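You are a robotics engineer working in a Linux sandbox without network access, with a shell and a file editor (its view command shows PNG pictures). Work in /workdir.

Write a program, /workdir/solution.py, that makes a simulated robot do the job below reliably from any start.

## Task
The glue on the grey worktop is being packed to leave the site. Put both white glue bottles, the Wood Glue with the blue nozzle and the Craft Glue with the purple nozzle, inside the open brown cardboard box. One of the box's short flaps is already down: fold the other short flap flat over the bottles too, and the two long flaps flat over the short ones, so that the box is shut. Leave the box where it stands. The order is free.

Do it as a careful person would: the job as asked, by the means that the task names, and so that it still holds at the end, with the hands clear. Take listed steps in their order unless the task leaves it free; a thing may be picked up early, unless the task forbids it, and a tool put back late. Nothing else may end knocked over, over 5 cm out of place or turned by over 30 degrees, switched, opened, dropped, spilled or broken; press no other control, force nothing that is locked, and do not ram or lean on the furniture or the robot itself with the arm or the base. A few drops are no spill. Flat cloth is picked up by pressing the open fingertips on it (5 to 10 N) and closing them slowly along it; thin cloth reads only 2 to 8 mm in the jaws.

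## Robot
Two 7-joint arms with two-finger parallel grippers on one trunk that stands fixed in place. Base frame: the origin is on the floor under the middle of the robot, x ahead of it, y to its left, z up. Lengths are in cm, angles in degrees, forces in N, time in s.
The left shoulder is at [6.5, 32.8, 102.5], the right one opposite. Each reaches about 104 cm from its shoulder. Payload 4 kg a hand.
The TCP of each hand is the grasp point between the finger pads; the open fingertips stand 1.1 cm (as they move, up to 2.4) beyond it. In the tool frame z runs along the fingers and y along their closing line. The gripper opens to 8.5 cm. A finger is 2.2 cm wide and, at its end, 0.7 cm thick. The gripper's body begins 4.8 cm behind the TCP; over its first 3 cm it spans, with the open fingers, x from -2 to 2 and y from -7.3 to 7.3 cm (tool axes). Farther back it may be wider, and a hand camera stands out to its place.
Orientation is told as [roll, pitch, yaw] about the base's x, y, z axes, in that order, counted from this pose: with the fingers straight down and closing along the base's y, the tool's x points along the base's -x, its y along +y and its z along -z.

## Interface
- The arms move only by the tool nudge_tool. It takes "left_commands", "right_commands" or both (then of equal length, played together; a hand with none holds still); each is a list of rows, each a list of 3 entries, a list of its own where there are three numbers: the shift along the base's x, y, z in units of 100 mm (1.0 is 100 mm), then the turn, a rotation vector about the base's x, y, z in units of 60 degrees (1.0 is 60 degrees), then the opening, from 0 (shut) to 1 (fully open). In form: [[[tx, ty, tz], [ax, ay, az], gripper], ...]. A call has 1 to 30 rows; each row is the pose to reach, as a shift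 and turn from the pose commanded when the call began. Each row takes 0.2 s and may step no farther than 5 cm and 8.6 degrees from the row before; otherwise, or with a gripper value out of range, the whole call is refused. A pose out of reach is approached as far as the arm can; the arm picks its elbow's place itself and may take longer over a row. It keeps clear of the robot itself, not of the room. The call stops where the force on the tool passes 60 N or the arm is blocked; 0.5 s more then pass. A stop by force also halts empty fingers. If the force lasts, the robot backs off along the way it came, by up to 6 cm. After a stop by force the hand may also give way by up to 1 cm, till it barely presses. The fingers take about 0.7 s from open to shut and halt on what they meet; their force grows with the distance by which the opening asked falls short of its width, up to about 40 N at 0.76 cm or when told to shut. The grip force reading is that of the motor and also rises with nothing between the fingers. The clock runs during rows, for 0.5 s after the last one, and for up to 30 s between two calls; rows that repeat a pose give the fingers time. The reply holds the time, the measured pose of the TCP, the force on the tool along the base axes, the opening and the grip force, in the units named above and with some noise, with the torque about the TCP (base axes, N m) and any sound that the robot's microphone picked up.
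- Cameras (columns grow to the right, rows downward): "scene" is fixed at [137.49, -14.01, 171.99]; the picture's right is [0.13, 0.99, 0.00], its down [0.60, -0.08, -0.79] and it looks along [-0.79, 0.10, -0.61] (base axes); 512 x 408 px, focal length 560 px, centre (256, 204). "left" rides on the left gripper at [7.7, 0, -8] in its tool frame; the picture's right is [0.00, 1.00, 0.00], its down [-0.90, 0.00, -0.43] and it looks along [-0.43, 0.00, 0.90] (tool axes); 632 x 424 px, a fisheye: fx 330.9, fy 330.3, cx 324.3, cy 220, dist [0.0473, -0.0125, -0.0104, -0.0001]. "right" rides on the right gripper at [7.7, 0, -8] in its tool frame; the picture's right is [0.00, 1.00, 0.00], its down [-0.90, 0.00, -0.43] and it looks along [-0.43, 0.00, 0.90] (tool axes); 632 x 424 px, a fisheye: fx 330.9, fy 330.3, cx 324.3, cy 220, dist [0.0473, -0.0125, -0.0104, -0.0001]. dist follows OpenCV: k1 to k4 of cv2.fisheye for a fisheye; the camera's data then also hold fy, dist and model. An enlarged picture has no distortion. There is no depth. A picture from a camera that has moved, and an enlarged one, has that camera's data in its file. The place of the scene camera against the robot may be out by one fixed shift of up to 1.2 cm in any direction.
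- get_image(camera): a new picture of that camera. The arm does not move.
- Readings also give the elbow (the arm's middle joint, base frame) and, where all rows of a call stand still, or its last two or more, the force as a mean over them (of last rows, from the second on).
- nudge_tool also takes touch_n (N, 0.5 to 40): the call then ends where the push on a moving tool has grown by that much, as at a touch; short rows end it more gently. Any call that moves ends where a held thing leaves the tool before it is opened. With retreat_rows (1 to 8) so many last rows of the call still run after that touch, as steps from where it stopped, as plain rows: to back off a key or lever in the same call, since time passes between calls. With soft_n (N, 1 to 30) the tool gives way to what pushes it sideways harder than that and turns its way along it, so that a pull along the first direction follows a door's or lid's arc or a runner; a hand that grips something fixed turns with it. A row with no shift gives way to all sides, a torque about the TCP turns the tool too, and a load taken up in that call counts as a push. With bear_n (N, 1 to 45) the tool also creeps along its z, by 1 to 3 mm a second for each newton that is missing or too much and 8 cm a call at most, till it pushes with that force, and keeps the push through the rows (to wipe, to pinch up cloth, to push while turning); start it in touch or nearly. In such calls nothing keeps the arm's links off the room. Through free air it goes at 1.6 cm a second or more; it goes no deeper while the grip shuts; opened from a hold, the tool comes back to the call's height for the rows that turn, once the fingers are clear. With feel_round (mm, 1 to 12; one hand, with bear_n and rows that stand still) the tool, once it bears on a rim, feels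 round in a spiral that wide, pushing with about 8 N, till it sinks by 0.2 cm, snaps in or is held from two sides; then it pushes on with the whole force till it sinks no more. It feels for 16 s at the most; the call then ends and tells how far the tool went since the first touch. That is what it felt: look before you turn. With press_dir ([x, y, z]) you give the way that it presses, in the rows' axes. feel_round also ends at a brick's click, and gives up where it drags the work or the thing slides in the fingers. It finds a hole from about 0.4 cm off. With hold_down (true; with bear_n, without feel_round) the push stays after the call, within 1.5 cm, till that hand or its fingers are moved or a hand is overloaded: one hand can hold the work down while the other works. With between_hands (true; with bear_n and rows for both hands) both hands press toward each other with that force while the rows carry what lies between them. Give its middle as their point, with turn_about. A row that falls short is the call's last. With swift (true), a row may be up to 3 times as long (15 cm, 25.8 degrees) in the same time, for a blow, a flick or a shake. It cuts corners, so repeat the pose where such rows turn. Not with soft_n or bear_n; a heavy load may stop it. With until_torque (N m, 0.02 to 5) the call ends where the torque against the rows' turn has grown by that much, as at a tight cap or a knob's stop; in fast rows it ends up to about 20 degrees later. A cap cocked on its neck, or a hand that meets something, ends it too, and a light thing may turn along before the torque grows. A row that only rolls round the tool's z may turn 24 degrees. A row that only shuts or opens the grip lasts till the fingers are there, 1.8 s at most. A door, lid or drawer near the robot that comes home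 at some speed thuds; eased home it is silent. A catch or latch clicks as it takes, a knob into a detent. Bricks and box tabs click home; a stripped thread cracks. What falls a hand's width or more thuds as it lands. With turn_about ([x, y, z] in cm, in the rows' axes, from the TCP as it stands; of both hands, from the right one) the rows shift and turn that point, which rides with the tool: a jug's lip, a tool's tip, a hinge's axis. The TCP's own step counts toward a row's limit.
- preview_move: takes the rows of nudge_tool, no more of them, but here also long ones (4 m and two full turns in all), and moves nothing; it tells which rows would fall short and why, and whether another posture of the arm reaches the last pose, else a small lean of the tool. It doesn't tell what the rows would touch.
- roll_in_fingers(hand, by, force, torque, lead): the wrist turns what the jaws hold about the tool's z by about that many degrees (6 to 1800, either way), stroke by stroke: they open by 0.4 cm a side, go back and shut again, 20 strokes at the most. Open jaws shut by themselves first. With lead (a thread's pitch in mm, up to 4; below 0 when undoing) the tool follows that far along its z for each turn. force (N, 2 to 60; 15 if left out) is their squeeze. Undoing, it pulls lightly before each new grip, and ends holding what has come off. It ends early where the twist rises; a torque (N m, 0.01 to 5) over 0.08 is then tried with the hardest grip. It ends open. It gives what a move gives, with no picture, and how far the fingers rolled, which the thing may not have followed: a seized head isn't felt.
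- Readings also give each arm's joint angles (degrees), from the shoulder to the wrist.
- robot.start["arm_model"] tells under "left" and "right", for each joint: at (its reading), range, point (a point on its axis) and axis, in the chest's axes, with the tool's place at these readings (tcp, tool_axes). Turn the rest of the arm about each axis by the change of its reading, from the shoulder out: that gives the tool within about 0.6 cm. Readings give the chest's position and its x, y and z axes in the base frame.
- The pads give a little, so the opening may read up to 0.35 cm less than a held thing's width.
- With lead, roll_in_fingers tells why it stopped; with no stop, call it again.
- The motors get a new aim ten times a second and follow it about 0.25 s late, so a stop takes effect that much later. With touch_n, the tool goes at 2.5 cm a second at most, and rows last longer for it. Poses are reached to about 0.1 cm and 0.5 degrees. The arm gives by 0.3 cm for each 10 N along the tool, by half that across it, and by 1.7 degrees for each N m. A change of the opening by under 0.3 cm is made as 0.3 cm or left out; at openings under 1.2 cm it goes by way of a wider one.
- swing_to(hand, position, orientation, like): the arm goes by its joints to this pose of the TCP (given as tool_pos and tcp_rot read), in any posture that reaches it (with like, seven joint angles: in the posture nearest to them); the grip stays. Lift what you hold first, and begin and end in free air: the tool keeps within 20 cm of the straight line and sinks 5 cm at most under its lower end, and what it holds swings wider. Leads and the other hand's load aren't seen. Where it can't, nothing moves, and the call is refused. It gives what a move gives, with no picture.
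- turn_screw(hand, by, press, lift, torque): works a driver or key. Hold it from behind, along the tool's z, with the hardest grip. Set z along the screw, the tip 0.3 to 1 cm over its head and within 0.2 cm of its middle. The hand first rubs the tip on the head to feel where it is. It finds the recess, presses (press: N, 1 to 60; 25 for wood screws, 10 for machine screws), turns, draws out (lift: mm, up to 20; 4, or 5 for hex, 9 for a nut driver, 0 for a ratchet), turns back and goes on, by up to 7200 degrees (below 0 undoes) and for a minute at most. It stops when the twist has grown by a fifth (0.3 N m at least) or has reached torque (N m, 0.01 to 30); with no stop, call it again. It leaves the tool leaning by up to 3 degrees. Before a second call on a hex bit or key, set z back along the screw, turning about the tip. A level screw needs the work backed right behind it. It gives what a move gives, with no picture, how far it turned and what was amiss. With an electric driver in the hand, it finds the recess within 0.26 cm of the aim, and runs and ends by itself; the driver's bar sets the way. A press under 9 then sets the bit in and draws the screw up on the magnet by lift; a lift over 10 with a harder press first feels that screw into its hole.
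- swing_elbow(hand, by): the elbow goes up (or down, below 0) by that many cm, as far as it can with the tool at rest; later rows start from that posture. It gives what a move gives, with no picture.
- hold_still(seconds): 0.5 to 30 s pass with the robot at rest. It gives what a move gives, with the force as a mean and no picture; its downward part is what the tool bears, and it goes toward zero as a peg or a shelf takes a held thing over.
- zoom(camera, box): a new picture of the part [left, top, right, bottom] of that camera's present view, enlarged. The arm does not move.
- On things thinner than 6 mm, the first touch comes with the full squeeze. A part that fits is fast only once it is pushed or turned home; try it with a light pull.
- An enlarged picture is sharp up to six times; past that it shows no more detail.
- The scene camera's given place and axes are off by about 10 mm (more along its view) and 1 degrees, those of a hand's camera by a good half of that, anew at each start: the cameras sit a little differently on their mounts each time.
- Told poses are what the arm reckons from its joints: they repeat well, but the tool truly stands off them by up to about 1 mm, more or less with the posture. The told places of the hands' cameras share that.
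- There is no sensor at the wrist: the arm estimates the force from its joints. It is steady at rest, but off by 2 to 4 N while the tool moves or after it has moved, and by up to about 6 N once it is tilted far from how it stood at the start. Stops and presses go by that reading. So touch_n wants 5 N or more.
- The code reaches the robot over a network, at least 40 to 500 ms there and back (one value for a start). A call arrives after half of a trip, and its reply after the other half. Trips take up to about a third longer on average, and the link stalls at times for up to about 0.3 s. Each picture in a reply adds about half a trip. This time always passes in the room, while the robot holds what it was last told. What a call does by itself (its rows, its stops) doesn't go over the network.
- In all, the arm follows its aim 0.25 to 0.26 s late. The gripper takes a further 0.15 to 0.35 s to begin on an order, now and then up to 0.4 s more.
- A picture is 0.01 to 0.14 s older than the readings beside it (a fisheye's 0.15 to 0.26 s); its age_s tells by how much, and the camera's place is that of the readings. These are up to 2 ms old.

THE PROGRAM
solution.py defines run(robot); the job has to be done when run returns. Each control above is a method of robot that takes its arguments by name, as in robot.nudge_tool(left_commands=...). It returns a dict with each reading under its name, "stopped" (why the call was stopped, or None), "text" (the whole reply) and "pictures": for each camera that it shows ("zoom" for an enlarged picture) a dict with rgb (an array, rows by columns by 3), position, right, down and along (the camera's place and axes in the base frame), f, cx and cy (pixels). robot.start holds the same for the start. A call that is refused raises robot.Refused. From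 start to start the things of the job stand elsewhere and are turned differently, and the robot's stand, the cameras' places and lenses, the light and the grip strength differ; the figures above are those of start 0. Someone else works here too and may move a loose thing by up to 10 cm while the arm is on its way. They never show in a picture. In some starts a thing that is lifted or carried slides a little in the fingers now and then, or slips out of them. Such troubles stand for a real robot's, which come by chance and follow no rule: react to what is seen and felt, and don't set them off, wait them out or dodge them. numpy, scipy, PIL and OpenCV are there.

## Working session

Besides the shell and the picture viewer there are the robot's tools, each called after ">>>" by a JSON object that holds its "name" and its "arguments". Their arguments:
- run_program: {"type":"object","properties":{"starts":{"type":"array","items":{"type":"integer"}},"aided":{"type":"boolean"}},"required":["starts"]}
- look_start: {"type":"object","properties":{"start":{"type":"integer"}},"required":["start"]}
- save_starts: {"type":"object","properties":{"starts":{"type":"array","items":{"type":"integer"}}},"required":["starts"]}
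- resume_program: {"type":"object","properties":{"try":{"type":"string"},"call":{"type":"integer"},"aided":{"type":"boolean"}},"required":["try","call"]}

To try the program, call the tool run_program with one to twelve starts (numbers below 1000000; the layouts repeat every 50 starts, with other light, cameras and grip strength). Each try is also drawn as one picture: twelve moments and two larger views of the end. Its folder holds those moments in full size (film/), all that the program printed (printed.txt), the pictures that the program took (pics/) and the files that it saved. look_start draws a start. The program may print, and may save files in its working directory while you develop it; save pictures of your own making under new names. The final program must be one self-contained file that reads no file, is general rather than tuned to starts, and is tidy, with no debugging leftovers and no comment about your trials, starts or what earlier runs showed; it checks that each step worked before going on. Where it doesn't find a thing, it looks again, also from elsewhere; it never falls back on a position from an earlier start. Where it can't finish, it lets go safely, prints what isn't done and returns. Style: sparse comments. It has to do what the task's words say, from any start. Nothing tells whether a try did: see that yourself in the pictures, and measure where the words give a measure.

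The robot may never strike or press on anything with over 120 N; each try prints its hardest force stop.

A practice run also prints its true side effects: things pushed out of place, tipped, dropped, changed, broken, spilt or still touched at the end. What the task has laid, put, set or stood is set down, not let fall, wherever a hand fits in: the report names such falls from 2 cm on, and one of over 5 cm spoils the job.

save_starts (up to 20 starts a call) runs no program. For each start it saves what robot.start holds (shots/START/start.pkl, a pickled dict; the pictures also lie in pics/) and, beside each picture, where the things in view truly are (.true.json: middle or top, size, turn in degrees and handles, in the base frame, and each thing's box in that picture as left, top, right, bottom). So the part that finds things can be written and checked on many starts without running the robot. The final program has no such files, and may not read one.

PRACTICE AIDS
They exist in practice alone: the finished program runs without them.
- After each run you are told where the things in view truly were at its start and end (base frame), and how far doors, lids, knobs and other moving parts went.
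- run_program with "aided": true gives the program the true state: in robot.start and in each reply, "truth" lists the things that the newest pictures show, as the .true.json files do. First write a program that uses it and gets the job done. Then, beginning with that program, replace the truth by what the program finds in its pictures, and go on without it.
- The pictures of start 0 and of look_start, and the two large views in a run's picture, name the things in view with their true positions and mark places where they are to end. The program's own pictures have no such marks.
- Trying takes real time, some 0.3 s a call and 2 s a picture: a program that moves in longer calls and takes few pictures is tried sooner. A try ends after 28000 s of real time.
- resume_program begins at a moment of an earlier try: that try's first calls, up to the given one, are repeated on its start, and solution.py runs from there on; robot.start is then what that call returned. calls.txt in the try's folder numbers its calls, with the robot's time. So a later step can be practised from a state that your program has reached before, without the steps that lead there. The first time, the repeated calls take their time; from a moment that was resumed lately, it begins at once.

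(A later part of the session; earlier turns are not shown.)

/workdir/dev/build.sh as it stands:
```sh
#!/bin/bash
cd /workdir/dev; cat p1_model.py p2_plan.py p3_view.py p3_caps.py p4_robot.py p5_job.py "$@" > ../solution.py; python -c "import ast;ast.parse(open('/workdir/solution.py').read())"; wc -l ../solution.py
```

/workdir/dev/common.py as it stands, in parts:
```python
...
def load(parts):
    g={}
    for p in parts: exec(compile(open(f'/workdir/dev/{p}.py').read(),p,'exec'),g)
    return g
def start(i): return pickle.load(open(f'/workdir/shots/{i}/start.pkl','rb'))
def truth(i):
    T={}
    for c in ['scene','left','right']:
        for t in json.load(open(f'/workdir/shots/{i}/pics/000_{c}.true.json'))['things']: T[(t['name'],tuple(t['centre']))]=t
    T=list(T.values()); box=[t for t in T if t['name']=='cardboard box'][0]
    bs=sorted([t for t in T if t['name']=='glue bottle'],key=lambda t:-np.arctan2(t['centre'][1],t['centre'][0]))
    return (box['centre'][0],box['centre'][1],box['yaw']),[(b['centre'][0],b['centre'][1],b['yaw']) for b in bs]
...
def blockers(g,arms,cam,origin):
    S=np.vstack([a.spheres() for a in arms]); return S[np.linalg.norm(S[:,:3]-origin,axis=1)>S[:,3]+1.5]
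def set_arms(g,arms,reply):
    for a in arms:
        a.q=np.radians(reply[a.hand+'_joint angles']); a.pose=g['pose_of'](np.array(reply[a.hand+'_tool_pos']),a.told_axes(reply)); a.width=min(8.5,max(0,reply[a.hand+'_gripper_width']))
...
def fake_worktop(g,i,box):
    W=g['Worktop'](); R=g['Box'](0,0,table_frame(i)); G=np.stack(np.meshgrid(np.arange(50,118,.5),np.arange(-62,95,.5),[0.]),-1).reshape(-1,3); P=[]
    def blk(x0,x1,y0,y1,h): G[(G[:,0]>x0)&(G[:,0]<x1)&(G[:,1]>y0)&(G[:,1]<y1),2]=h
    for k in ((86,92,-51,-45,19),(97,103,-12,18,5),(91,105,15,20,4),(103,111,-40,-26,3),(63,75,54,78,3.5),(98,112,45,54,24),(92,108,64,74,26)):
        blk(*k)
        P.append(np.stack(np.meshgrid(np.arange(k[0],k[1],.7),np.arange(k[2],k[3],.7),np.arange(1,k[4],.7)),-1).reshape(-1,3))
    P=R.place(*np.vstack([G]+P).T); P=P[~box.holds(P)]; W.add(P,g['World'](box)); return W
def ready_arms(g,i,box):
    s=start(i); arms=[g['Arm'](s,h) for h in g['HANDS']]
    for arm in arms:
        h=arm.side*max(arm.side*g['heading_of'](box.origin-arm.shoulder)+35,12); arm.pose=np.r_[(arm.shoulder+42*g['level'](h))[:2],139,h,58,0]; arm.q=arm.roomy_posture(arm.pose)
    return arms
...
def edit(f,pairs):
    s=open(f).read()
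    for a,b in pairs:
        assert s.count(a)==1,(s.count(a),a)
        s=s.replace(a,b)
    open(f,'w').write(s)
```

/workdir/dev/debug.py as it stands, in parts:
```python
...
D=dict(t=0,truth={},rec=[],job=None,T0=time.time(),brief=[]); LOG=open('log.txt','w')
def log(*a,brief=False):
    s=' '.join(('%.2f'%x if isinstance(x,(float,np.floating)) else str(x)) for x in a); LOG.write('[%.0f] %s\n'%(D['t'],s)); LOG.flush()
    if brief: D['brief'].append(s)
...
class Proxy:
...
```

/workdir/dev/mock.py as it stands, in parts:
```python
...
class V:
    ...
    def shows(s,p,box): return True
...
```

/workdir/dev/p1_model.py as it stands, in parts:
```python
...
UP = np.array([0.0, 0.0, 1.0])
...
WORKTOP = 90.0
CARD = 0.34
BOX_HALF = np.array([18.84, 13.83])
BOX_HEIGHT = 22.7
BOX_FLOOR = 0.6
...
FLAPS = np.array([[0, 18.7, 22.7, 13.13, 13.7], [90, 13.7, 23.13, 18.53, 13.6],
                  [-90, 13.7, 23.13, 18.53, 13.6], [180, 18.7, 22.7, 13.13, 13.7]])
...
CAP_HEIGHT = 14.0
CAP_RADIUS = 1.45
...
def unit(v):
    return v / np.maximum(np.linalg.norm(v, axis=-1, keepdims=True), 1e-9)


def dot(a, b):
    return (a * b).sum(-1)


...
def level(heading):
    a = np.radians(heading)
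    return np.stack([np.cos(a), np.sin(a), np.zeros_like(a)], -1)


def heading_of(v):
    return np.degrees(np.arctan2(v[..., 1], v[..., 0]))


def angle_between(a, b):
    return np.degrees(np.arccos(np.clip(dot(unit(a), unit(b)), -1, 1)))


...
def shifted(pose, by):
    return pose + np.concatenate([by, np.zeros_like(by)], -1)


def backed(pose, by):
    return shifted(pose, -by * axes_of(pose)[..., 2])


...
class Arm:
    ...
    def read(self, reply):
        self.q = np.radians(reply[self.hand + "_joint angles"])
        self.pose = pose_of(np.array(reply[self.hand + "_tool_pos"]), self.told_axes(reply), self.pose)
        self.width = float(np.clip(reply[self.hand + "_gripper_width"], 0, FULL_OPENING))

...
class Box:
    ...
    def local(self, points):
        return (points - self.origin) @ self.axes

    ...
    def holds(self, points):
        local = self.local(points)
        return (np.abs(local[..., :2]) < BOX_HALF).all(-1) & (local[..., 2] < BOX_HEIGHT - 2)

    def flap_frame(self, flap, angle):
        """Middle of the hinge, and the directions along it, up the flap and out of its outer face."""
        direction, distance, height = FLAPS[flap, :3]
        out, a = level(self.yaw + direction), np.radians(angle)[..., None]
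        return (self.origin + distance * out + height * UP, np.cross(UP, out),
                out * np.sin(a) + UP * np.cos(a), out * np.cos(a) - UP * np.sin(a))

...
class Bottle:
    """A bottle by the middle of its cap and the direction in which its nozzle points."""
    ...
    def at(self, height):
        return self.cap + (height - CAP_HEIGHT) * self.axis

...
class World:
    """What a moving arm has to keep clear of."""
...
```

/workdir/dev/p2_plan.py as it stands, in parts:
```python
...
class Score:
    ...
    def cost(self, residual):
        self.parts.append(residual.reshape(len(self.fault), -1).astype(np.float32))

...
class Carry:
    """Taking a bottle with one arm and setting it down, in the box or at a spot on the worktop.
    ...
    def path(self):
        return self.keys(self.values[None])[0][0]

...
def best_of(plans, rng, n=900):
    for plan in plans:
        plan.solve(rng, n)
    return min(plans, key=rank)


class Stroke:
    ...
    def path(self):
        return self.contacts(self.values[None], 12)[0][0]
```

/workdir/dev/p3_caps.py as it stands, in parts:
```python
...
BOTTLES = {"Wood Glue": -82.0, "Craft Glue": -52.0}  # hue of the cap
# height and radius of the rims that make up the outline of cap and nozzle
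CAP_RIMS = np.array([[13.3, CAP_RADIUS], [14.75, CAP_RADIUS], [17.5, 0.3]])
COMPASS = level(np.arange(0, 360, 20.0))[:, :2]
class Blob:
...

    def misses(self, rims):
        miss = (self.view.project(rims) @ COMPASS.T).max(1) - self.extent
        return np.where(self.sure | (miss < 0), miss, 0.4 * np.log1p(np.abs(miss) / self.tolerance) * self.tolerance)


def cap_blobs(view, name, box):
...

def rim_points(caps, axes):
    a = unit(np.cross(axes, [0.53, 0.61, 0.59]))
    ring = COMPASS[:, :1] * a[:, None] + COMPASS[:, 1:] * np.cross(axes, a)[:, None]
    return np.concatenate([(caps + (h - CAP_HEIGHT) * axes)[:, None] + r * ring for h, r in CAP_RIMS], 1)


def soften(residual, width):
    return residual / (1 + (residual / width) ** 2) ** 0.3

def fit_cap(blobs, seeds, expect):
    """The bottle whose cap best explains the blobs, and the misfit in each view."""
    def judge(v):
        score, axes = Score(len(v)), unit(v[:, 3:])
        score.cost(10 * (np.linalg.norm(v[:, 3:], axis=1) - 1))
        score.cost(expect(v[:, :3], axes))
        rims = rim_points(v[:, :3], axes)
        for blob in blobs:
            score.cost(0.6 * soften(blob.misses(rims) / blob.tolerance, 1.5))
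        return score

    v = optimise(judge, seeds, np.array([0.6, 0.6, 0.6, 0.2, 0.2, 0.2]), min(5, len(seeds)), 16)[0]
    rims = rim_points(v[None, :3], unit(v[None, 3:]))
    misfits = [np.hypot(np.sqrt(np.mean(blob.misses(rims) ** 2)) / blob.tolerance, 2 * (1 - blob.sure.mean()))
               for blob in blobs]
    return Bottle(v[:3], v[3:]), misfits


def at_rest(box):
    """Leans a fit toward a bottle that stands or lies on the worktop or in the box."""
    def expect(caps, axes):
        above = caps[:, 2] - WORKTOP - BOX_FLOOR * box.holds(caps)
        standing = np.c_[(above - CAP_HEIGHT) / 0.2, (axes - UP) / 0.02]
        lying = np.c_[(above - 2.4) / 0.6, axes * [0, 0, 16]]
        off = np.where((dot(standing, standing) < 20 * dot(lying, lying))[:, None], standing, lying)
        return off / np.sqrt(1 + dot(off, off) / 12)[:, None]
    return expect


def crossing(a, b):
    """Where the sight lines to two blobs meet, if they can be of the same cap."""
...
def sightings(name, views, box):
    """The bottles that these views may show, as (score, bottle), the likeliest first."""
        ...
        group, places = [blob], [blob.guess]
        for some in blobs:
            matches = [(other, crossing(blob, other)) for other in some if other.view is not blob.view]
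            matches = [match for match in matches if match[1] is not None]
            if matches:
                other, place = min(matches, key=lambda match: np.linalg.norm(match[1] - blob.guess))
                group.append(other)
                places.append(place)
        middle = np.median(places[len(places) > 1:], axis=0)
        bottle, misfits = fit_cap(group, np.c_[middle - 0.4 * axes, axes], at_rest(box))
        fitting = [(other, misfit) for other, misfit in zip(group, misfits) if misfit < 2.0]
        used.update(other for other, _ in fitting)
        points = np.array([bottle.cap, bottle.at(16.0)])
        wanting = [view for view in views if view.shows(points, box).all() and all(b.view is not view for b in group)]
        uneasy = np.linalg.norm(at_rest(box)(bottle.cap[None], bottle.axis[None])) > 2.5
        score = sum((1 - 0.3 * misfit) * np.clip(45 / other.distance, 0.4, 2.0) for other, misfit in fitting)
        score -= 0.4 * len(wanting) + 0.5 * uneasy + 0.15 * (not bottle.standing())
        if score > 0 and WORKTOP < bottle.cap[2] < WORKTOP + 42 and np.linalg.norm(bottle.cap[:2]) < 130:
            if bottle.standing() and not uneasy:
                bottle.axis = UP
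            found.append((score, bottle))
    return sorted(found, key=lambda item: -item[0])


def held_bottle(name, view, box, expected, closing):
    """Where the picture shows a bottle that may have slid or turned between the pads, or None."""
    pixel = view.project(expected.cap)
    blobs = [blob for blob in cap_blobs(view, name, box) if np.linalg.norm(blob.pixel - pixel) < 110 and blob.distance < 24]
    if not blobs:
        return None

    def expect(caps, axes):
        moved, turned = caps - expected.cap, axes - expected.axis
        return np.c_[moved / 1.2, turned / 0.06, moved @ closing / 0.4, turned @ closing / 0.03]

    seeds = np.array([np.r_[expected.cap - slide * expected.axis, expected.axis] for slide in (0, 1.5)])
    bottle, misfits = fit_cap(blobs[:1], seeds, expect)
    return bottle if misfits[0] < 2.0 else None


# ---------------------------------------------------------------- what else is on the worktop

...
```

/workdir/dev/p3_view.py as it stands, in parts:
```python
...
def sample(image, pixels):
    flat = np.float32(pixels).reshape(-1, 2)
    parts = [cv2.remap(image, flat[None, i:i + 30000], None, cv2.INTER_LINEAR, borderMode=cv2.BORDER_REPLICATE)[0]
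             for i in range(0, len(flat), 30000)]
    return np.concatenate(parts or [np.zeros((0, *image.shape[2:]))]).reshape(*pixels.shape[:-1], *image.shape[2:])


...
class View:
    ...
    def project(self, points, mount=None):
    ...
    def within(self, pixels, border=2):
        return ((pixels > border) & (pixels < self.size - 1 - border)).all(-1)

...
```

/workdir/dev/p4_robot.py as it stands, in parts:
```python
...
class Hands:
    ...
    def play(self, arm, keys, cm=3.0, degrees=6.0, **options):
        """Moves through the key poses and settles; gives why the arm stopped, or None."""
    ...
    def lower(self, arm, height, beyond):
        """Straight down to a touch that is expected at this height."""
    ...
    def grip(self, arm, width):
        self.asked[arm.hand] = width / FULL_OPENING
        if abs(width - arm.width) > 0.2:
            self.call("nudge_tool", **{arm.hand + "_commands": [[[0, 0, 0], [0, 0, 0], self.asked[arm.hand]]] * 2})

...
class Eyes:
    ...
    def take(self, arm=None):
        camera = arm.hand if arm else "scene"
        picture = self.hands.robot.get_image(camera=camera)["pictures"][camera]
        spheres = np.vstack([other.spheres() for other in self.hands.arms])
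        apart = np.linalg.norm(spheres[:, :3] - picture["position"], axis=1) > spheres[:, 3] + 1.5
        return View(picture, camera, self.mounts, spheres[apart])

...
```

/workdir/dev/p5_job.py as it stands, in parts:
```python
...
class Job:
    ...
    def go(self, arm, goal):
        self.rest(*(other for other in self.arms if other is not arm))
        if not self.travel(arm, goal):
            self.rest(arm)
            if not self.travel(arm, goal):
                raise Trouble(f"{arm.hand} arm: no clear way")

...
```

```bash
cd /workdir/dev; cat mont.py; ls ../runs/012_start83/*.png; cat t_drop.py; python - <<'E'
from common import *
for i in range(50):
    b,bs=truth(i); print(i,np.round(b,0),np.round(bs,0).ravel())
E
```

```text
import sys
from PIL import Image, ImageDraw
def mont(files,out,cols=3,scale=1.0):
    ims=[Image.open(f).convert('RGB') for f in files]
    ims=[im.resize((int(im.width*scale),int(im.height*scale)),Image.LANCZOS) for im in ims]
    w=max(i.width for i in ims); h=max(i.height for i in ims)
    W=Image.new('RGB',(w*min(cols,len(ims)),h*((len(ims)+cols-1)//cols)))
    for j,(f,im) in enumerate(zip(files,ims)):
        ImageDraw.Draw(im).text((3,3),'/'.join(f.split('/')[-3:]),fill=(255,255,0)); W.paste(im,((j%cols)*w,(j//cols)*h))
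    W.save(out)
if __name__=='__main__':
    mont(sys.argv[3:],'/tmp/m.png',int(sys.argv[1]),float(sys.argv[2]))
../runs/012_start83/film.png
from common import *
g=load(['p1_model','p2_plan','p3_view','p3_caps']); globals().update(g); seed=int(sys.argv[1]); rng=np.random.default_rng(seed)
P={}
for f in('/tmp/paths0.pkl','/tmp/paths25.pkl'): P.update(pickle.load(open(f,'rb')))
keys=[k for k in P if P[k][0]<1]; out=[]
for n in range(int(sys.argv[2])):
    i,k=keys[rng.integers(len(keys))]; b,bs=truth(i); box=Box(*b); F=np.array(P[i,k][1]); o=(np.abs(box.local(F)[:,:2])>BOX_HALF+4).any(1)&(F[:,2]>96)
    if not o.any(): continue
    f=F[o][rng.integers(o.sum())]; other=Bottle([*bs[1-k][:2],104])
    for _ in range(50):
        d=level(rng.uniform(0,360)); mid=f+d*rng.uniform(6,13); mid[2]=92.1; ax=level(heading_of(d)+rng.normal(0,25)); B=Bottle(mid+7*ax,ax)
        L=np.abs(box.local(np.array([B.at(h) for h in(0,5,10,17)]))[:,:2])
        if ((L-BOX_HALF).max(1)>[3.3,3.3,3.3,.5]).all(): break
    if Box(0,0,table_frame(i)).local(mid)[0]<51: print(i,k,'OFF',end=' | '); continue
    arms=ready_arms(g,i,box); W=fake_worktop(g,i,box); t=time.time()
    plans=[Carry(a,World(box,other.capsules()+arms[1-j].capsules(),W),B,flip=fl) for j,a in enumerate(arms) if np.linalg.norm(B.cap-a.shoulder)<104 for fl in(0,1)]
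    p=best_of(plans,rng,900); v=B.at(6)-p.arm.shoulder
    print(i,k,'%s r%.0f a%.0f gap%.0f %.1f/%.2f %.0fs'%(p.arm.hand[0],np.hypot(*v[:2]),wrap(heading_of(ax)-heading_of(v)),(np.abs(box.local(B.at(6.))[:2])-BOX_HALF).max(),p.cost,p.fault,time.time()-t),'BAD' if p.fault>=1 else '',end=' | ',flush=True)
    out.append((i,k,B.cap,B.axis,p.cost,p.fault))
pickle.dump(out,open(f'/tmp/drop{seed}.pkl','wb'))
0 [ 74.   0. -95.] [ 66.  27. 105.  62. -34.  72.]
1 [ 73.   4. -10.] [  79.   37. -167.   92.  -23. -138.]
2 [70. 12. -1.] [ 60.  46. 145.  90. -37.  49.]
3 [ 71.   3. -87.] [ 93.  34. -70.  96. -42.  41.]
4 [ 68.  -3. -68.] [ 85.  46. -24.  69. -59. 142.]
5 [ 73.   5. 180.] [  69.   29. -108.   66.  -49. -169.]
6 [71. 14. -1.] [  58.   57.   60.   61.  -13. -164.]
7 [ 73.   5. 180.] [  63.   32. -121.   56.  -24.   32.]
8 [ 71.   1. -94.] [ 84.  39. -26.  61. -47.  51.]
9 [ 69.   9. -99.] [ 58.  46. -75.  76. -48.  37.]
10 [69. 12. 76.] [ 58.  48.  54.  62. -48.  35.]
11 [68.  8. 98.] [ 60.  48.  87.  72. -53. -22.]
12 [ 71.  -3. -92.] [ 83.  46. -80.  60. -50. -90.]
13 [ 78.   5. 180.] [ 89.  44. 138.  65. -28. 176.]
14 [ 78.   5. 180.] [ 61.  48. 169.  83. -31.  14.]
15 [ 67.  12. 110.] [ 59.  58. -81.  56. -19.  13.]
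16 [68.  9. 88.] [ 90.  30. 159.  84. -40. 100.]
17 [ 60. -33.  51.] [ 90. -22.  22.   8. -75. 158.]
18 [  74.   16. -100.] [  88.   50. -141.   65.  -56.  -74.]
19 [76. 18. 88.] [ 66.  44.  89.  72. -21. 167.]
20 [ 67.  23. -92.] [  69.   54. -143.   65.  -50.    3.]
21 [70. -3. 76.] [  65.   50.  -62.   68.  -43. -151.]
22 [  73.    9. -178.] [  69.   35. -127.   62.  -39.   11.]
23 [ 78.   0. 180.] [ 70.  20.   2.  65. -31.  88.]
24 [  67.    4. -103.] [  64.   38.   61.   78.  -45. -134.]
25 [ 48.  49. 157.] [  17.   72.  -43.   75.    7. -150.]
26 [ 78.   0. 180.] [ 80.  54.  68.  75. -38.  18.]
27 [73. -2. 79.] [ 70.  28.  51.  73. -51. 136.]
28 [  73.   -6. -177.] [  78.   27.  143.   73.  -53. -131.]
29 [72. 10. 95.] [ 92.  33. -20.  62. -42. -42.]
30 [ 68.  10. -66.] [ 59.  54. -99.  57. -44.  35.]
31 [ 83.   5. 180.] [ 63.  27. -75.  74. -22. 148.]
32 [68. 17. 11.] [ 78.  44. -86.  67. -44.  99.]
33 [ 76.  18. -87.] [ 75.  55. 153.  88. -26. 112.]
34 [ 73.   0. 180.] [ 80.  31.  89.  59. -27. 152.]
35 [65. 21. -1.] [ 73.  49. -44.  67. -21. -59.]
36 [68. -8. 91.] [ 70.  42. -53.  69. -47.  79.]
37 [ 83.   0. 180.] [ 80.  25.  53.  63. -30. 118.]
38 [ 71.  -8. -90.] [ 87.  35.  73.  73. -32.  30.]
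39 [72.  5. 90.] [  83.   46.  158.   73.  -47. -122.]
40 [ 78.   0. 180.] [ 56.  32. 141.  64. -57. -89.]
41 [72. -5. 86.] [ 79.  31. 171.  84. -41. -28.]
42 [62. 10. -5.] [  82.   46. -107.   68.  -38.   38.]
43 [68.  9.  9.] [ 81.  38.  57.  77. -25. -42.]
44 [ 78.   0. 180.] [  82.   19.   21.   63.  -42. -106.]
45 [65. 26.  3.] [ 63.  55.  12.  60. -31.  28.]
46 [ 83.   5. 180.] [ 61.  24.  61.  68. -21. 116.]
47 [ 74.  -0. -91.] [  82.   31.  -20.   66.  -33. -137.]
48 [  71.    1. -104.] [  86.   38. -173.   87.  -33.    3.]
49 [ 73.   1. -75.] [ 80.  31. 112.  70. -40. 142.]
```

View /workdir/runs/012_start83/film.png

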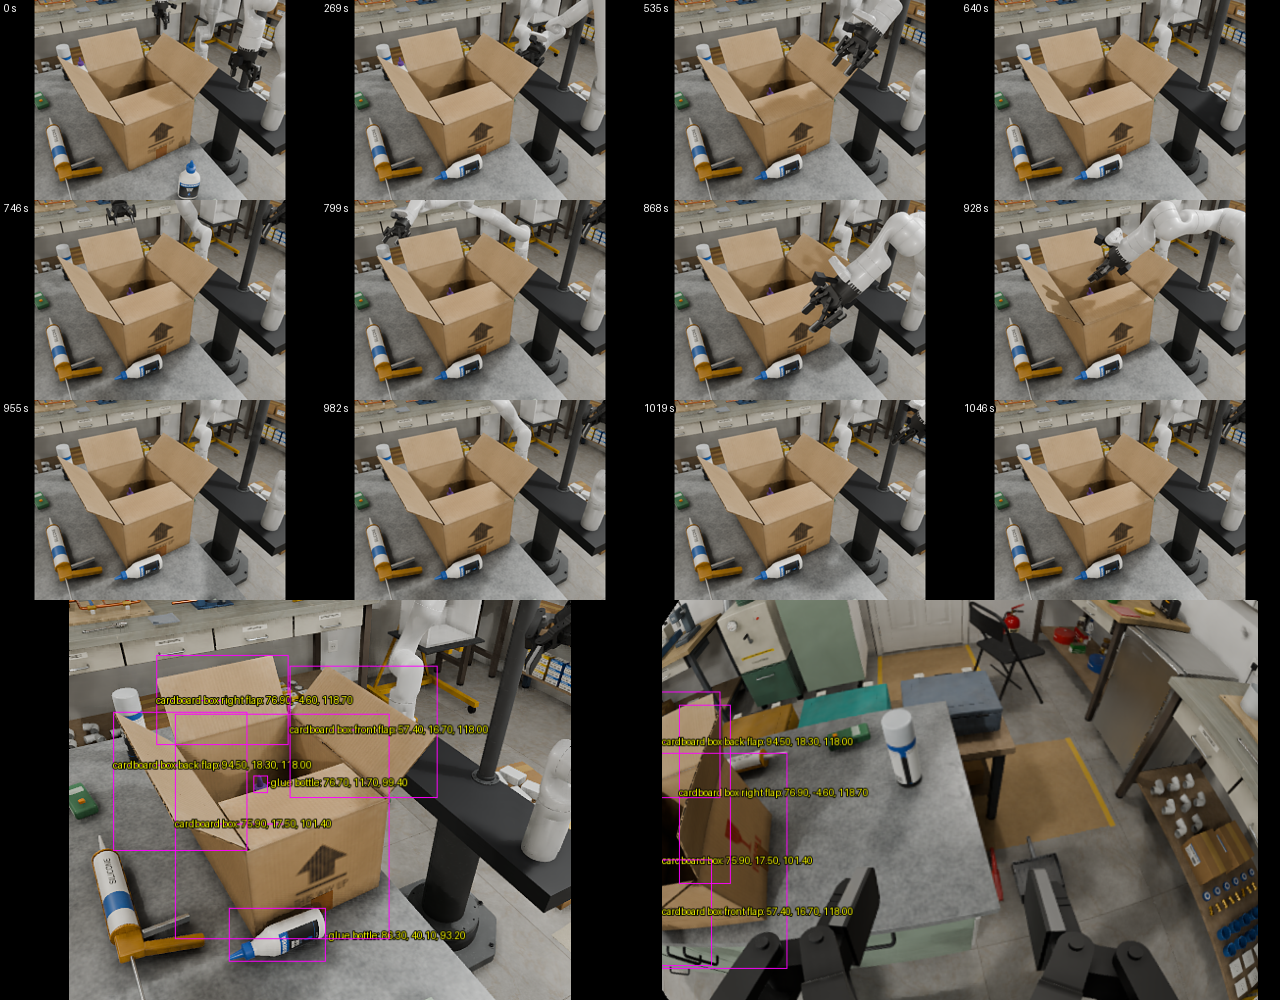

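```bash
cd /workdir/dev; cat > embed.py <<'E'
"""embed.py RUN CALL: prints a dev literal with the job's state as of that call"""
from common import *
import base64,zlib
run,call=sys.argv[1],int(sys.argv[2]); i=int(run.split('start')[1])%50
s={k:v for k,v in start(i).items() if k not in('pictures','truth','text')}
f=f'/workdir/runs/{run}/states.pkl'
if os.path.exists(f):
    S=pickle.load(open(f,'rb')); st=S[max(k for k in S if k<=call)]
else:
    g=load(['p1_model','p2_plan','p3_view','p3_caps']); R=pickle.load(open(f'/workdir/runs/{run}/rec.pkl','rb'))
    n=sum('get_image' in l for l in open(f'/workdir/runs/{run}/calls.txt') if l.split()[0].isdigit() and int(l.split()[0])<=call); r=R[n]
    st=dict(box=r['box'],mounts=r['mounts'],bottles=r['bottles'],worktop=vars(fake_worktop(g,i,g['Box'](*r['box'][:3],r['box'][3:]))),start=s,unsure={'Wood Glue'})
st.setdefault('start',s)
print('STATE=%r'%base64.b64encode(zlib.compress(pickle.dumps(st))))
E
cat > resume.py <<'E'

import base64,zlib
def run(robot):
    st=pickle.loads(zlib.decompress(base64.b64decode(STATE))); now=robot.start; robot=Proxy(robot); robot.start=st['start']
    job=Job(robot); D['n']=0
    for arm in job.arms: arm.pose=None; arm.read(now); job.hands.asked[arm.hand]=arm.width/8.5
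    job.eyes.box=Box(*st['box'][:3],st['box'][3:]); job.eyes.mounts.update(st['mounts']); vars(job.eyes.worktop).update(st['worktop'])
    job.bottles={n:Bottle(*b) for n,b in st['bottles'].items()}; job.unsure=set(st['unsure']); job.evidence={n:[] for n in BOTTLES}
    try: RESUME(job)
    except Exception: log(traceback.format_exc(),brief=True)
    print('%.0fs/%.0fs'%(D['t'],time.time()-D['T0']),' | '.join(D['brief']))
E
cat > /tmp/x_drag.py <<'E'

def show(job,tag):
    job.eyes.take(); print(tag,[(t['centre'],t.get('tilt'),t.get('yaw')) for t in D['T'] if t['name']=='glue bottle'],job.arms[0].pose,D['reply']['left_contact_force'])
def RESUME(job):
    arm=job.arms[0]; H=job.hands; job.bottles['Wood Glue']=Bottle([91.6,39.9,93.2],[1,-.1,0]); b=job.bottles['Wood Glue']
    H.grip(arm,0.0)
    top=b.at(6.0)+3.3*UP
    def tool(tip,h,t,r): 
        p=np.r_[tip,h,t,r]; return backed(p,2.2)
    p=tool(top+3*UP,-25,42,0); job.go(arm,p); show(job,'over')
    H.lower(arm,p[2]-3,3.0); show(job,'touch')
    for by in ([0,4,0],[-4,4,0],[-8,2,0]):
        rows=[[(np.array(by)*k/8/10).tolist(),[0,0,0],0] for k in range(1,9)]
        r=H.call('nudge_tool',left_commands=rows,bear_n=8,press_dir=[0,0,-1]); print(r['stopped'],r['time_s']); show(job,str(by))
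    H.play(arm,shifted(arm.pose,4*UP)); show(job,'up')
E
python embed.py 012_start83 61 > /tmp/state.py; ./build.sh debug.py /tmp/state.py resume.py /tmp/x_drag.py
```

```text
1966 ../solution.py
```

>>> {"name": "resume_program", "arguments": {"try": "012_start83", "call": 61, "aided": true}}

```text
start 83: the program ran to its end; ended at 122 s after 1 calls; force stops 0; side effects: none; picture: runs/013_start83/film.png
truly, at the start (base frame, cm): glue bottle middle [74.7, 54.8, 98.7], turned 153.0 degrees; cardboard box middle [75.9, 17.6, 101.3], turned -87.0 degrees; glue bottle middle [88.3, -26.0, 98.7], turned 112.0 degrees; cardboard box right flap middle [77.0, -4.5, 118.7], turned to 30.1 degrees (shut -90.0, open 60.0); cardboard box back flap middle [94.4, 18.5, 118.0], turned to 45.2 degrees (shut -90.0, open 60.0); cardboard box front flap middle [57.4, 16.7, 118.0], turned to 45.2 degrees (shut -90.0, open 60.0); cardboard box left flap middle [75.3, 29.4, 112.7], turned to -90.0 degrees (shut -90.0, open 60.0)
truly, at the end (base frame, cm): glue bottle middle [86.3, 40.1, 93.2], turned 84.0 degrees; cardboard box middle [75.9, 17.5, 101.4], turned -87.0 degrees; glue bottle middle [88.3, -26.0, 98.7], turned 112.0 degrees; cardboard box right flap middle [76.9, -4.6, 118.7], turned to 30.0 degrees (shut -90.0, open 60.0); cardboard box back flap middle [94.5, 18.3, 118.0], turned to 45.2 degrees (shut -90.0, open 60.0); cardboard box front flap middle [57.4, 16.7, 118.0], turned to 45.2 degrees (shut -90.0, open 60.0)
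truly, parts that move: cardboard box right flap turns from -90 (shut) to 60 (open) degrees: 30.1 at the start, 30 to 30.1 on the way, 30 at the end; cardboard box back flap turns from -90 (shut) to 60 (open) degrees: 45.2 at the start, 45.2 to 45.2 on the way, 45.2 at the end; cardboard box front flap turns from -90 (shut) to 60 (open) degrees: 45.2 at the start, 45.2 to 45.2 on the way, 45.2 at the end; cardboard box left flap turns from -90 (shut) to 60 (open) degrees: -90 at the start, -90 to -90 on the way, -90 at the end; sealant gun rod slides from 0 (shut) to 135 (open) mm: 0 at the start, 0 to 0 on the way, 0 at the end; sealant gun trigger slides from 0 (shut) to 28 (open) mm: -0 at the start, -0 to -0 on the way, -0 at the end; cordless brad nailer trigger slides from 0 (shut) to 7 (open) mm: -0 at the start, -0 to -0 on the way, -0 at the end
122s/257s TROUBLE left arm: no clear way call 1 | Traceback (most recent call last):
  File "solution.py", line 1949, in run
    try: RESUME(job)
         ~~~~~~^^^^^
  File "solution.py", line 1961, in RESUME
    p=tool(top+3*UP,-25,42,0); job.go(arm,p); show(job,'over')
                               ~~~~~~^^^^^^^
  File "solution.py", line 1498, in go
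    raise Trouble(f"{arm.hand} arm: no clear way")
<run_path>.Trouble: left arm: no clear way
```

```bash
cd /workdir/dev; cat >> common.py <<'E'
def rec_views(g,run,sel=None):
    """records with views built from the mounts and box that the job had then"""
    i=int(run.split('start')[1])%50; s=start(i); arms=[g['Arm'](s,h) for h in g['HANDS']]
    rec=pickle.load(open(f'/workdir/runs/{run}/rec.pkl','rb'))
    files=[f for f in sorted(glob.glob(f'/workdir/runs/{run}/pics/*.png'),key=lambda f:int(os.path.basename(f).split('_')[0])) if not os.path.basename(f).startswith('000')]
    out={}
    for k,(r,f) in enumerate(zip(rec,files),1):
        if sel is not None and not(sel(k,r) if callable(sel) else k in sel): continue
        assert r['cam'] in f
        set_arms(g,arms,r['reply']); r['file']=f; M=rec[min(max(k,9),len(rec)-1)]['mounts']
        r['view']=g['View'](dict(r['pic'],rgb=cv2.imread(f)[:,:,::-1].copy()),r['cam'],M,blockers(g,arms,r['cam'],r['pic']['position']))
        b=rec[min(max(k,9),len(rec)-1)]['box']; r['Box']=g['Box'](*b[:3],b[3:]); out[k]=r
    return out
E
cat > t_lie.py <<'E'
from common import *
g=load(['p1_model','p2_plan','p3_view','p3_caps']); globals().update(g)
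R=rec_views(g,'012_start83',range(27,120)); B=Bottle([91.5,39.6,93.2],[1,-.1,0]); tiles=[]
for k,r in R.items():
    v=r['view']
    if r['cam']=='scene' or not v.shows(B.at(15.),r['Box']): continue
    p=v.project(B.cap); bl=[b for b in cap_blobs(v,'Wood Glue',r['Box']) if np.linalg.norm(b.pixel-p)<20]
    d=B.cap-v.eye
    print(k,'dist %.0f pitch %.0f head %.0f'%(np.linalg.norm(d),angle_between(d,-UP),heading_of(d)),[(round(b.distance),round(b.sure.mean(),2)) for b in bl])
    t=cv2.getRectSubPix(v.rgb,(110,110),tuple(v.project(B.at(10.)).tolist())); t=cv2.resize(t,None,fx=1.8,fy=1.8); cv2.putText(t,str(k),(3,14),0,.5,(255,255,0)); tiles.append(t)
tiles=tiles[::2][:18]; tiles+=[tiles[0]*0]*(-len(tiles)%6)
cv2.imwrite('/tmp/m.png',np.vstack([np.hstack(tiles[i:i+6]) for i in range(0,len(tiles),6)])[:,:,::-1])
E
python t_lie.py
```

```text
28 dist 59 pitch 39 head 0 [(76, np.float64(1.0))]
29 dist 60 pitch 40 head -7 [(76, np.float64(1.0))]
32 dist 54 pitch 35 head 6 [(68, np.float64(1.0))]
40 dist 73 pitch 59 head -2 [(127, np.float64(1.0))]
41 dist 75 pitch 59 head -6 [(134, np.float64(1.0))]
43 dist 58 pitch 48 head -37 [(73, np.float64(1.0))]
44 dist 61 pitch 51 head -39 [(79, np.float64(1.0))]
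58 dist 83 pitch 63 head -3 []
59 dist 86 pitch 64 head -6 []
64 dist 93 pitch 66 head 5 []
65 dist 89 pitch 65 head 4 []
80 dist 66 pitch 47 head 6 [(92, np.float64(1.0))]
94 dist 49 pitch 53 head -19 [(74, np.float64(0.5)), (99, np.float64(0.94))]
```

View /tmp/m.png

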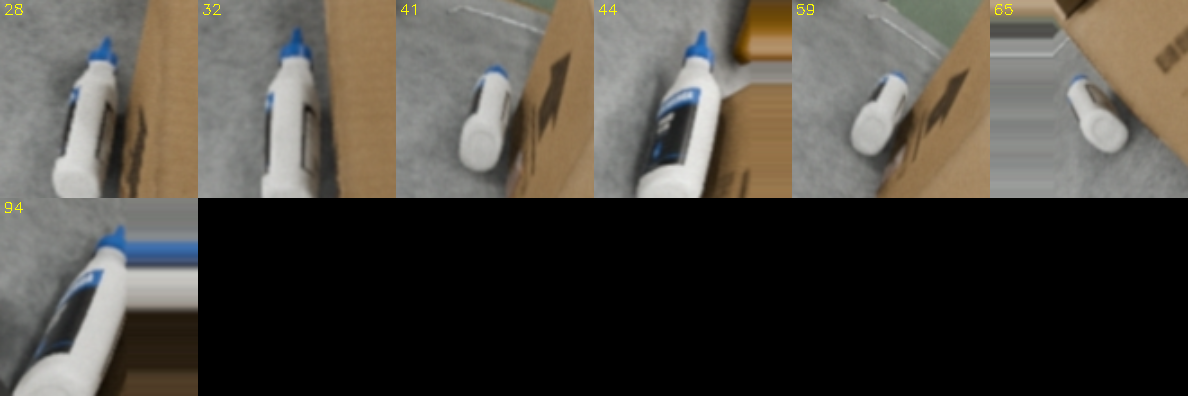

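```bash
cd /workdir/dev; cat > t_right.py <<'E'
from common import *
g=load(['p1_model','p2_plan','p3_view','p3_caps']); globals().update(g); rng=np.random.default_rng(0)
box=Box(70,-90,0); arms=ready_arms(g,0,Box(74,0,0)); arm=arms[0]; W=World(box)
for r in map(int,sys.argv[1:]):
    row=[]
    for a in range(-135,181,45):
        mid=np.r_[(arm.shoulder+r*level(5.))[:2],92.1]; ax=level(5.+a); B=Bottle(mid+7*ax,ax); spot=box.local(arm.shoulder+68*level(5.))[:2]
        p=best_of([Carry(arm,W,B,spot,False,True,fl) for fl in(0,1)],rng,450)
        row.append('%d:%.0f/%.2f%s'%(a,p.cost,p.fault,'f' if p.flip else ' '))
    print(r,' '.join(row),flush=True)
E
time (python t_right.py 48 56 64 & python t_right.py 72 80 88; wait)
```

```text
72 -135:2/0.55  -90:2/0.58  -45:4/0.70  0:172/1.86  45:3/0.70  90:3/0.58  135:2/0.54  180:3/0.20f
48 -135:1/0.06  -90:1/0.10  -45:1/0.06  0:1/0.04  45:1/0.04  90:1/0.01  135:1/0.07  180:3/0.17f
80 -135:3/0.52  -90:15/0.96  -45:40/1.19  0:1322/3.91  45:37/1.15  90:16/0.96  135:3/0.56f 180:3/0.40f
56 -135:1/0.10  -90:1/0.03  -45:2/0.04  0:2/0.06  45:1/0.08  90:1/0.03  135:1/0.04  180:3/0.17f
88 -135:10/0.81f -90:83/1.47  -45:206/1.84  0:3728/7.74  45:208/1.84  90:84/1.47  135:8/0.81  180:5/0.78f
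64 -135:2/0.20  -90:1/0.25  -45:1/0.25  0:2/0.38  45:1/0.24  90:1/0.17  135:2/0.18  180:2/0.28f
real	0m28.261s
user	0m47.081s
sys	0m4.808s
```

```bash
cd /workdir/dev; cp -r /workdir/dev /workdir/dev_bak1; python - <<'E'
from common import *
s=open('p3_caps.py').read()
a=s.index('def held_bottle'); b=s.index('# ---------------------------------------------------------------- what else')
s=s[:a]+'''def trued(bottle, views):
    """Turns a fallen bottle about its cap till the long edges of its body line up in the views."""
    turns = np.arange(-20.0, 21)
    yaws = (heading_of(bottle.axis) + turns)[:, None, None]
    behind, beside = np.arange(4.5, 13.5, 0.5)[:, None], np.arange(-4.4, 4.5, 0.2)[:, None, None]
    grid = bottle.cap - behind * level(yaws) + beside * level(yaws + 90)
    sharpness = np.zeros(len(turns))
    for view in views:
        pixels = view.project(grid)
        seen = view.within(pixels) & ~view.behind(grid, view.robot_spheres)
        steps = np.diff(np.log(sample(view.lab[..., 0], pixels) + 16), axis=1) * (seen[:, 1:] & seen[:, :-1])
        sharpness += (np.tanh(8 * steps).mean(2) ** 2).sum(1)
    best = np.argmax((sharpness + 0.05) * np.exp(-0.5 * (turns / 25) ** 2))
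    return Bottle(bottle.cap, level(yaws[best, 0, 0]) + bottle.axis[2] * UP)


'''+s[b:]
open('p3_caps.py','w').write(s)
edit('p3_caps.py',[
('''    def misses(self, rims):
        miss = (self.view.project(rims) @ COMPASS.T).max(1) - self.extent
''','''    def misses(self, caps, axes):
        beside = unit(np.cross(axes, self.ray))[:, None]
        facing = np.cross(axes[:, None], beside)
        rims = [(caps + (height - CAP_HEIGHT) * axes)[:, None]
                + radius * (COMPASS[:, :1] * beside + np.maximum(COMPASS[:, 1:], hidden) * facing)
                for height, radius, hidden in CAP_RIMS]
        miss = (self.view.project(np.concatenate(rims, 1)) @ COMPASS.T).max(1) - self.extent
'''),
('''# height and radius of the rims that make up the outline of cap and nozzle
CAP_RIMS = np.array([[13.3, CAP_RADIUS], [14.75, CAP_RADIUS], [17.5, 0.3]])''',
'''# the rims that outline cap and nozzle: height, radius, and how far back the neck lets them show
CAP_RIMS = np.array([[13.3, CAP_RADIUS, 0], [14.75, CAP_RADIUS, -1], [17.5, 0.3, -1]])'''),
('''def rim_points(caps, axes):
    a = unit(np.cross(axes, [0.53, 0.61, 0.59]))
    ring = COMPASS[:, :1] * a[:, None] + COMPASS[:, 1:] * np.cross(axes, a)[:, None]
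    return np.concatenate([(caps + (h - CAP_HEIGHT) * axes)[:, None] + r * ring for h, r in CAP_RIMS], 1)


''',''),
('''def fit_cap(blobs, seeds, expect):''','''def unrest(box, caps, axes):
    """How far bottles are from standing or lying on what is under them."""
    above = caps[:, 2] - box.support(caps - 7 * axes)
    standing = np.c_[(above - CAP_HEIGHT) / 0.2, (axes - UP) / 0.02]
    lying = np.c_[(above - 2.5) / 0.6, axes * [0, 0, 16]]
    off = np.where((dot(standing, standing) < 20 * dot(lying, lying))[:, None], standing, lying)
    return off / np.sqrt(1 + dot(off, off) / 12)[:, None]


def fit_cap(blobs, seeds, box):'''),
('''        score.cost(expect(v[:, :3], axes))
        rims = rim_points(v[:, :3], axes)
''','''        score.cost(unrest(box, v[:, :3], axes))
'''),
('blob.misses(rims) / blob.tolerance, 1.5','blob.misses(v[:, :3], axes) / blob.tolerance, 1.5'),
('''    rims = rim_points(v[None, :3], unit(v[None, 3:]))
    misfits = [np.hypot(np.sqrt(np.mean(blob.misses(rims) ** 2)) / blob.tolerance, 2 * (1 - blob.sure.mean()))
               for blob in blobs]
    return Bottle(v[:3], v[3:]), misfits
''','''    misses = [blob.misses(v[None, :3], unit(v[None, 3:])) / blob.tolerance for blob in blobs]
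    misfits = [np.hypot(np.sqrt(np.mean(m ** 2)), 2 * (1 - blob.sure.mean())) for m, blob in zip(misses, blobs)]
    return Bottle(v[:3], v[3:]), misfits
'''),
('''def at_rest(box):
    """Leans a fit toward a bottle that stands or lies on the worktop or in the box."""
    def expect(caps, axes):
        above = caps[:, 2] - WORKTOP - BOX_FLOOR * box.holds(caps)
        standing = np.c_[(above - CAP_HEIGHT) / 0.2, (axes - UP) / 0.02]
        lying = np.c_[(above - 2.4) / 0.6, axes * [0, 0, 16]]
        off = np.where((dot(standing, standing) < 20 * dot(lying, lying))[:, None], standing, lying)
        return off / np.sqrt(1 + dot(off, off) / 12)[:, None]
    return expect


''',''),
('axes], at_rest(box))','axes], box)'),
('at_rest(box)(bottle.cap[None], bottle.axis[None])','unrest(box, bottle.cap[None], bottle.axis[None])'),
('''        middle = np.median(places[len(places) > 1:], axis=0)
        bottle, misfits = fit_cap(group, np.c_[middle - 0.4 * axes, axes], box)''',
'''        middle = np.median(places[len(places) > 1:], axis=0)
        seeds = [np.c_[middle + back * blob.distance * blob.ray - 0.4 * axes, axes] for back in (0, -0.1, -0.2)]
        bottle, misfits = fit_cap(group, np.vstack(seeds), box)'''),
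])
edit('p1_model.py',[('''    def flap_frame(self, flap, angle):''','''    def support(self, points):
        """The height of what lies under the points: worktop, box bottom or folded flap."""
        u, v, height = np.moveaxis(self.local(points), -1, 0)
        over_box = (np.abs(u) < BOX_HALF[0]) & (np.abs(v) < BOX_HALF[1])
        over_flap = (height > BOX_HEIGHT) & (u < FLAPS[3, 4] - FLAPS[3, 1] + 1)
        return WORKTOP + over_box * np.where(over_flap, BOX_HEIGHT + CARD, BOX_FLOOR)

    def flap_frame(self, flap, angle):''')])
E
cat > t_lie.py <<'E'
from common import *
g=load(['p1_model','p2_plan','p3_view','p3_caps']); globals().update(g)
def tbot(r,b):
    T=[t for t in r['truth'] if t['name']=='glue bottle']
    if not T: return ''
    t=min(T,key=lambda t:np.linalg.norm(t['centre']-b.at(8.75))); return 'err%s yaw%.0f'%(b.at(8.75)-t['centre'],(heading_of(b.axis)-t['yaw']+45)%90-45)
def rep(R,ks,name):
    V=[R[k]['view'] for k in ks]; S=sightings(name,V,R[ks[0]]['Box'])
    print(ks,' | '.join('%.2f %s d%.0f '%(s,b.cap,np.linalg.norm(b.cap-V[0].eye))+(tbot(R[ks[0]],b)+(' > '+tbot(R[ks[0]],trued(b,V)) if not b.standing() else '')) for s,b in S[:2]))
if __name__=='__main__':
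    R=rec_views(g,'012_start83',range(27,120))
    for ks in([27],[28,29],[31,32],[40,41],[43,44],[79,80],[94,95]): rep(R,ks,'Wood Glue')
E
python t_lie.py; grep -n "sight\|located" ../runs/012_start73/log.txt | cut -c1-170 | sed -n 6,40p
```

```text
[27] 0.32 [91.7 39.9 92.6] d91 err[ 0.2 -0.1 -0.6] yaw5 > err[ 0.2 -0.3 -0.6] yaw7 | 0.04 [ 90.4 -59.5  92.6] d169 err[ -2.3 -36.3  -6.2] yaw10 > err[ -1.1 -37.6  -6.2] yaw30
[28, 29] 0.78 [92.6 40.2 92.8] d60 err[1.2 0.3 0.4] yaw4 > err[1.2 0.3 0.4] yaw4
[31, 32] 0.39 [93.  40.3 92. ] d57 err[ 1.5  0.3 -0.4] yaw5 > err[ 1.5  0.3 -0.4] yaw5
[40, 41] 
[43, 44] 0.82 [93.  39.5 92.4] d59 err[ 1.5  0.1 -0.2] yaw-2 > err[ 1.4 -0.4 -0.2] yaw3
[79, 80] 
[94, 95] 0.22 [95.  38.7 92.4] d52 err[12.4 -5.2 -0.8] yaw-39 > err[12.4 -5.2 -0.8] yaw-39
8:[73]   sight W 1 pic 14 0.5[ 69.9  20.  104. ] err[0.2 0.2 0. ] tilt0/0 yaw2.0/0
9:[82]   sight W 2 pic 17 2.2[ 70.   19.9 104. ] err[0.3 0.1 0. ] tilt0/0 yaw2.0/0
10:[82] located Wood Glue True [ 70.   19.9 104. ]
13:[102]   sight W 1 pic 19 1.8[ 69.8  19.7 103.9] err[ 0.1 -0.1 -0. ] tilt0/0 yaw2.0/0
14:[105]   sight W 1 pic 20 1.8[ 69.8  19.6 103.9] err[ 0.1 -0.2 -0. ] tilt0/0 yaw2.0/0
15:[107]   sight W 1 pic 21 1.5[ 69.8  19.5 103.8] err[ 0.1 -0.3 -0.1] tilt0/0 yaw2.0/0
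21:[120]   sight W 1 pic 23 1.8[ 69.6  19.2 104. ] err[ 0.1 -0.1  0. ] tilt0/0 yaw1.0/0
24:[125]   sight W 1 pic 25 0.5[ 69.7  19.5 104. ] err[0.2 0.2 0. ] tilt0/0 yaw1.0/0
25:[130]   sight W 2 pic 28 2.2[ 69.7  19.5 104. ] err[0.2 0.2 0. ] tilt0/0 yaw1.0/0
26:[130] located Wood Glue True [ 69.7  19.5 104. ]
29:[148]   sight W 1 pic 30 1.8[ 69.6  19.2 103.9] err[ 0.1 -0.1 -0. ] tilt0/0 yaw1.0/0
30:[151]   sight W 1 pic 31 1.9[ 69.6  19.1 103.9] err[ 0.1 -0.2 -0. ] tilt0/0 yaw1.0/0
31:[153]   sight W 1 pic 32 1.6[ 69.6  19.  103.9] err[ 0.1 -0.3 -0.1] tilt0/0 yaw1.0/0
39:[174]   sight W 1 pic 38 1.9[ 71.1  29.  104. ] err[ 0.2 -0.2  0. ] tilt0/0 yaw8.0/0
43:[195]   sight W 1 pic 41 1.9[ 71.1  29.3 104. ] err[0.2 0.1 0. ] tilt0/0 yaw8.0/0
44:[198]   sight W 1 pic 42 1.8[ 71.1  29.2 103.9] err[ 0.2  0.  -0. ] tilt0/0 yaw8.0/0
45:[200]   sight W 1 pic 43 1.8[ 71.1  29.2 103.8] err[ 0.2  0.  -0.1] tilt0/0 yaw8.0/0
51:[221]   sight W 1 pic 49  
52:[226]   sight W 2 pic 52 1.5[53.6 42.4 92.2][-93  38  -1] err[0.3 0.1 0.2] tilt90/91 yaw68.0/158
53:[226] located Wood Glue True [53.6 42.4 92.2][-93  38  -1]
56:[258]   sight W 1 pic 54 1.6[53.5 42.1 91.9][-93  37   0] err[ 0.2 -0.1 -0.2] tilt90/90 yaw68.0/158
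57:[258]   sight W 3 pic 54 2.1[53.5 42.2 92. ][-91  42  -2] 0.1[104.2  10.4  93.7][100  -9  -2] err[ 0.1 -0.3 -0. ] tilt90/91 yaw68.0/155
58:[263]   sight W 1 pic 55 1.1[53.4 42.2 92. ][-92  40  -1] err[ 0.  -0.2 -0.1] tilt90/90 yaw68.0/156
59:[263]   sight W 4 pic 55 2.9[53.5 42.1 91.9][-90  44  -2] 2.9[53.5 42.1 91.9][-90  44  -2] 0.1[104.2  10.4  93.7][100  -9  -2] err[ 0.  -0.5 -0.1] tilt90/91 yaw68.0/15
60:[266]   sight W 1 pic 56 1.2[53.5 42.2 91.8][-90  43  -1] err[ 0.  -0.4 -0.2] tilt90/90 yaw68.0/155
61:[266]   sight W 5 pic 56 2.9[53.5 42.1 91.9][-90  44  -2] 1.3[53.6 42.2 91.8][-90  44  -2] 0.1[104.2  10.4  93.7][100  -9  -2] err[ 0.  -0.5 -0.1] tilt90/91 yaw68.0/15
69:[298]   sight W 1 pic 62 1.5[ 62.1  35.6 103.9] err[ 0.1  0.4 -0. ] tilt0/0 yaw-23.0/0
73:[326]   sight W 1 pic 65 1.9[ 62.2  35.4 104. ] err[0.2 0.2 0. ] tilt0/0 yaw-23.0/0
74:[328]   sight W 1 pic 66 1.8[ 62.2  35.4 103.9] err[ 0.2  0.2 -0. ] tilt0/0 yaw-23.0/0
75:[331]   sight W 1 pic 67 1.9[ 62.2  35.4 103.9] err[ 0.2  0.2 -0. ] tilt0/0 yaw-23.0/0
83:[377]   sight W 1 pic 76 1.6[ 77.9  -4.5 104.5] err[ 0.2 -0.1 -0.1] tilt0/0 yaw-85.0/0
87:[391]   sight C 1 pic 79 1.8[ 65.  -31.5 104. ] err[ 0.1 -0.1  0.1] tilt0/0 yaw88.0/0
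88:[395]   sight C 1 pic 80 1.8[ 65.1 -31.6 104. ] err[ 0.2 -0.2  0.1] tilt0/0 yaw88.0/0
89:[397]   sight C 1 pic 81 1.9[ 65.1 -31.6 104. ] err[ 0.2 -0.2  0. ] tilt0/0 yaw88.0/0
97:[442]   sight C 1 pic 90 1.6[ 71.    3.3 104.6] err[ 0.3 -0.  -0. ] tilt0/0 yaw154.0/0
```

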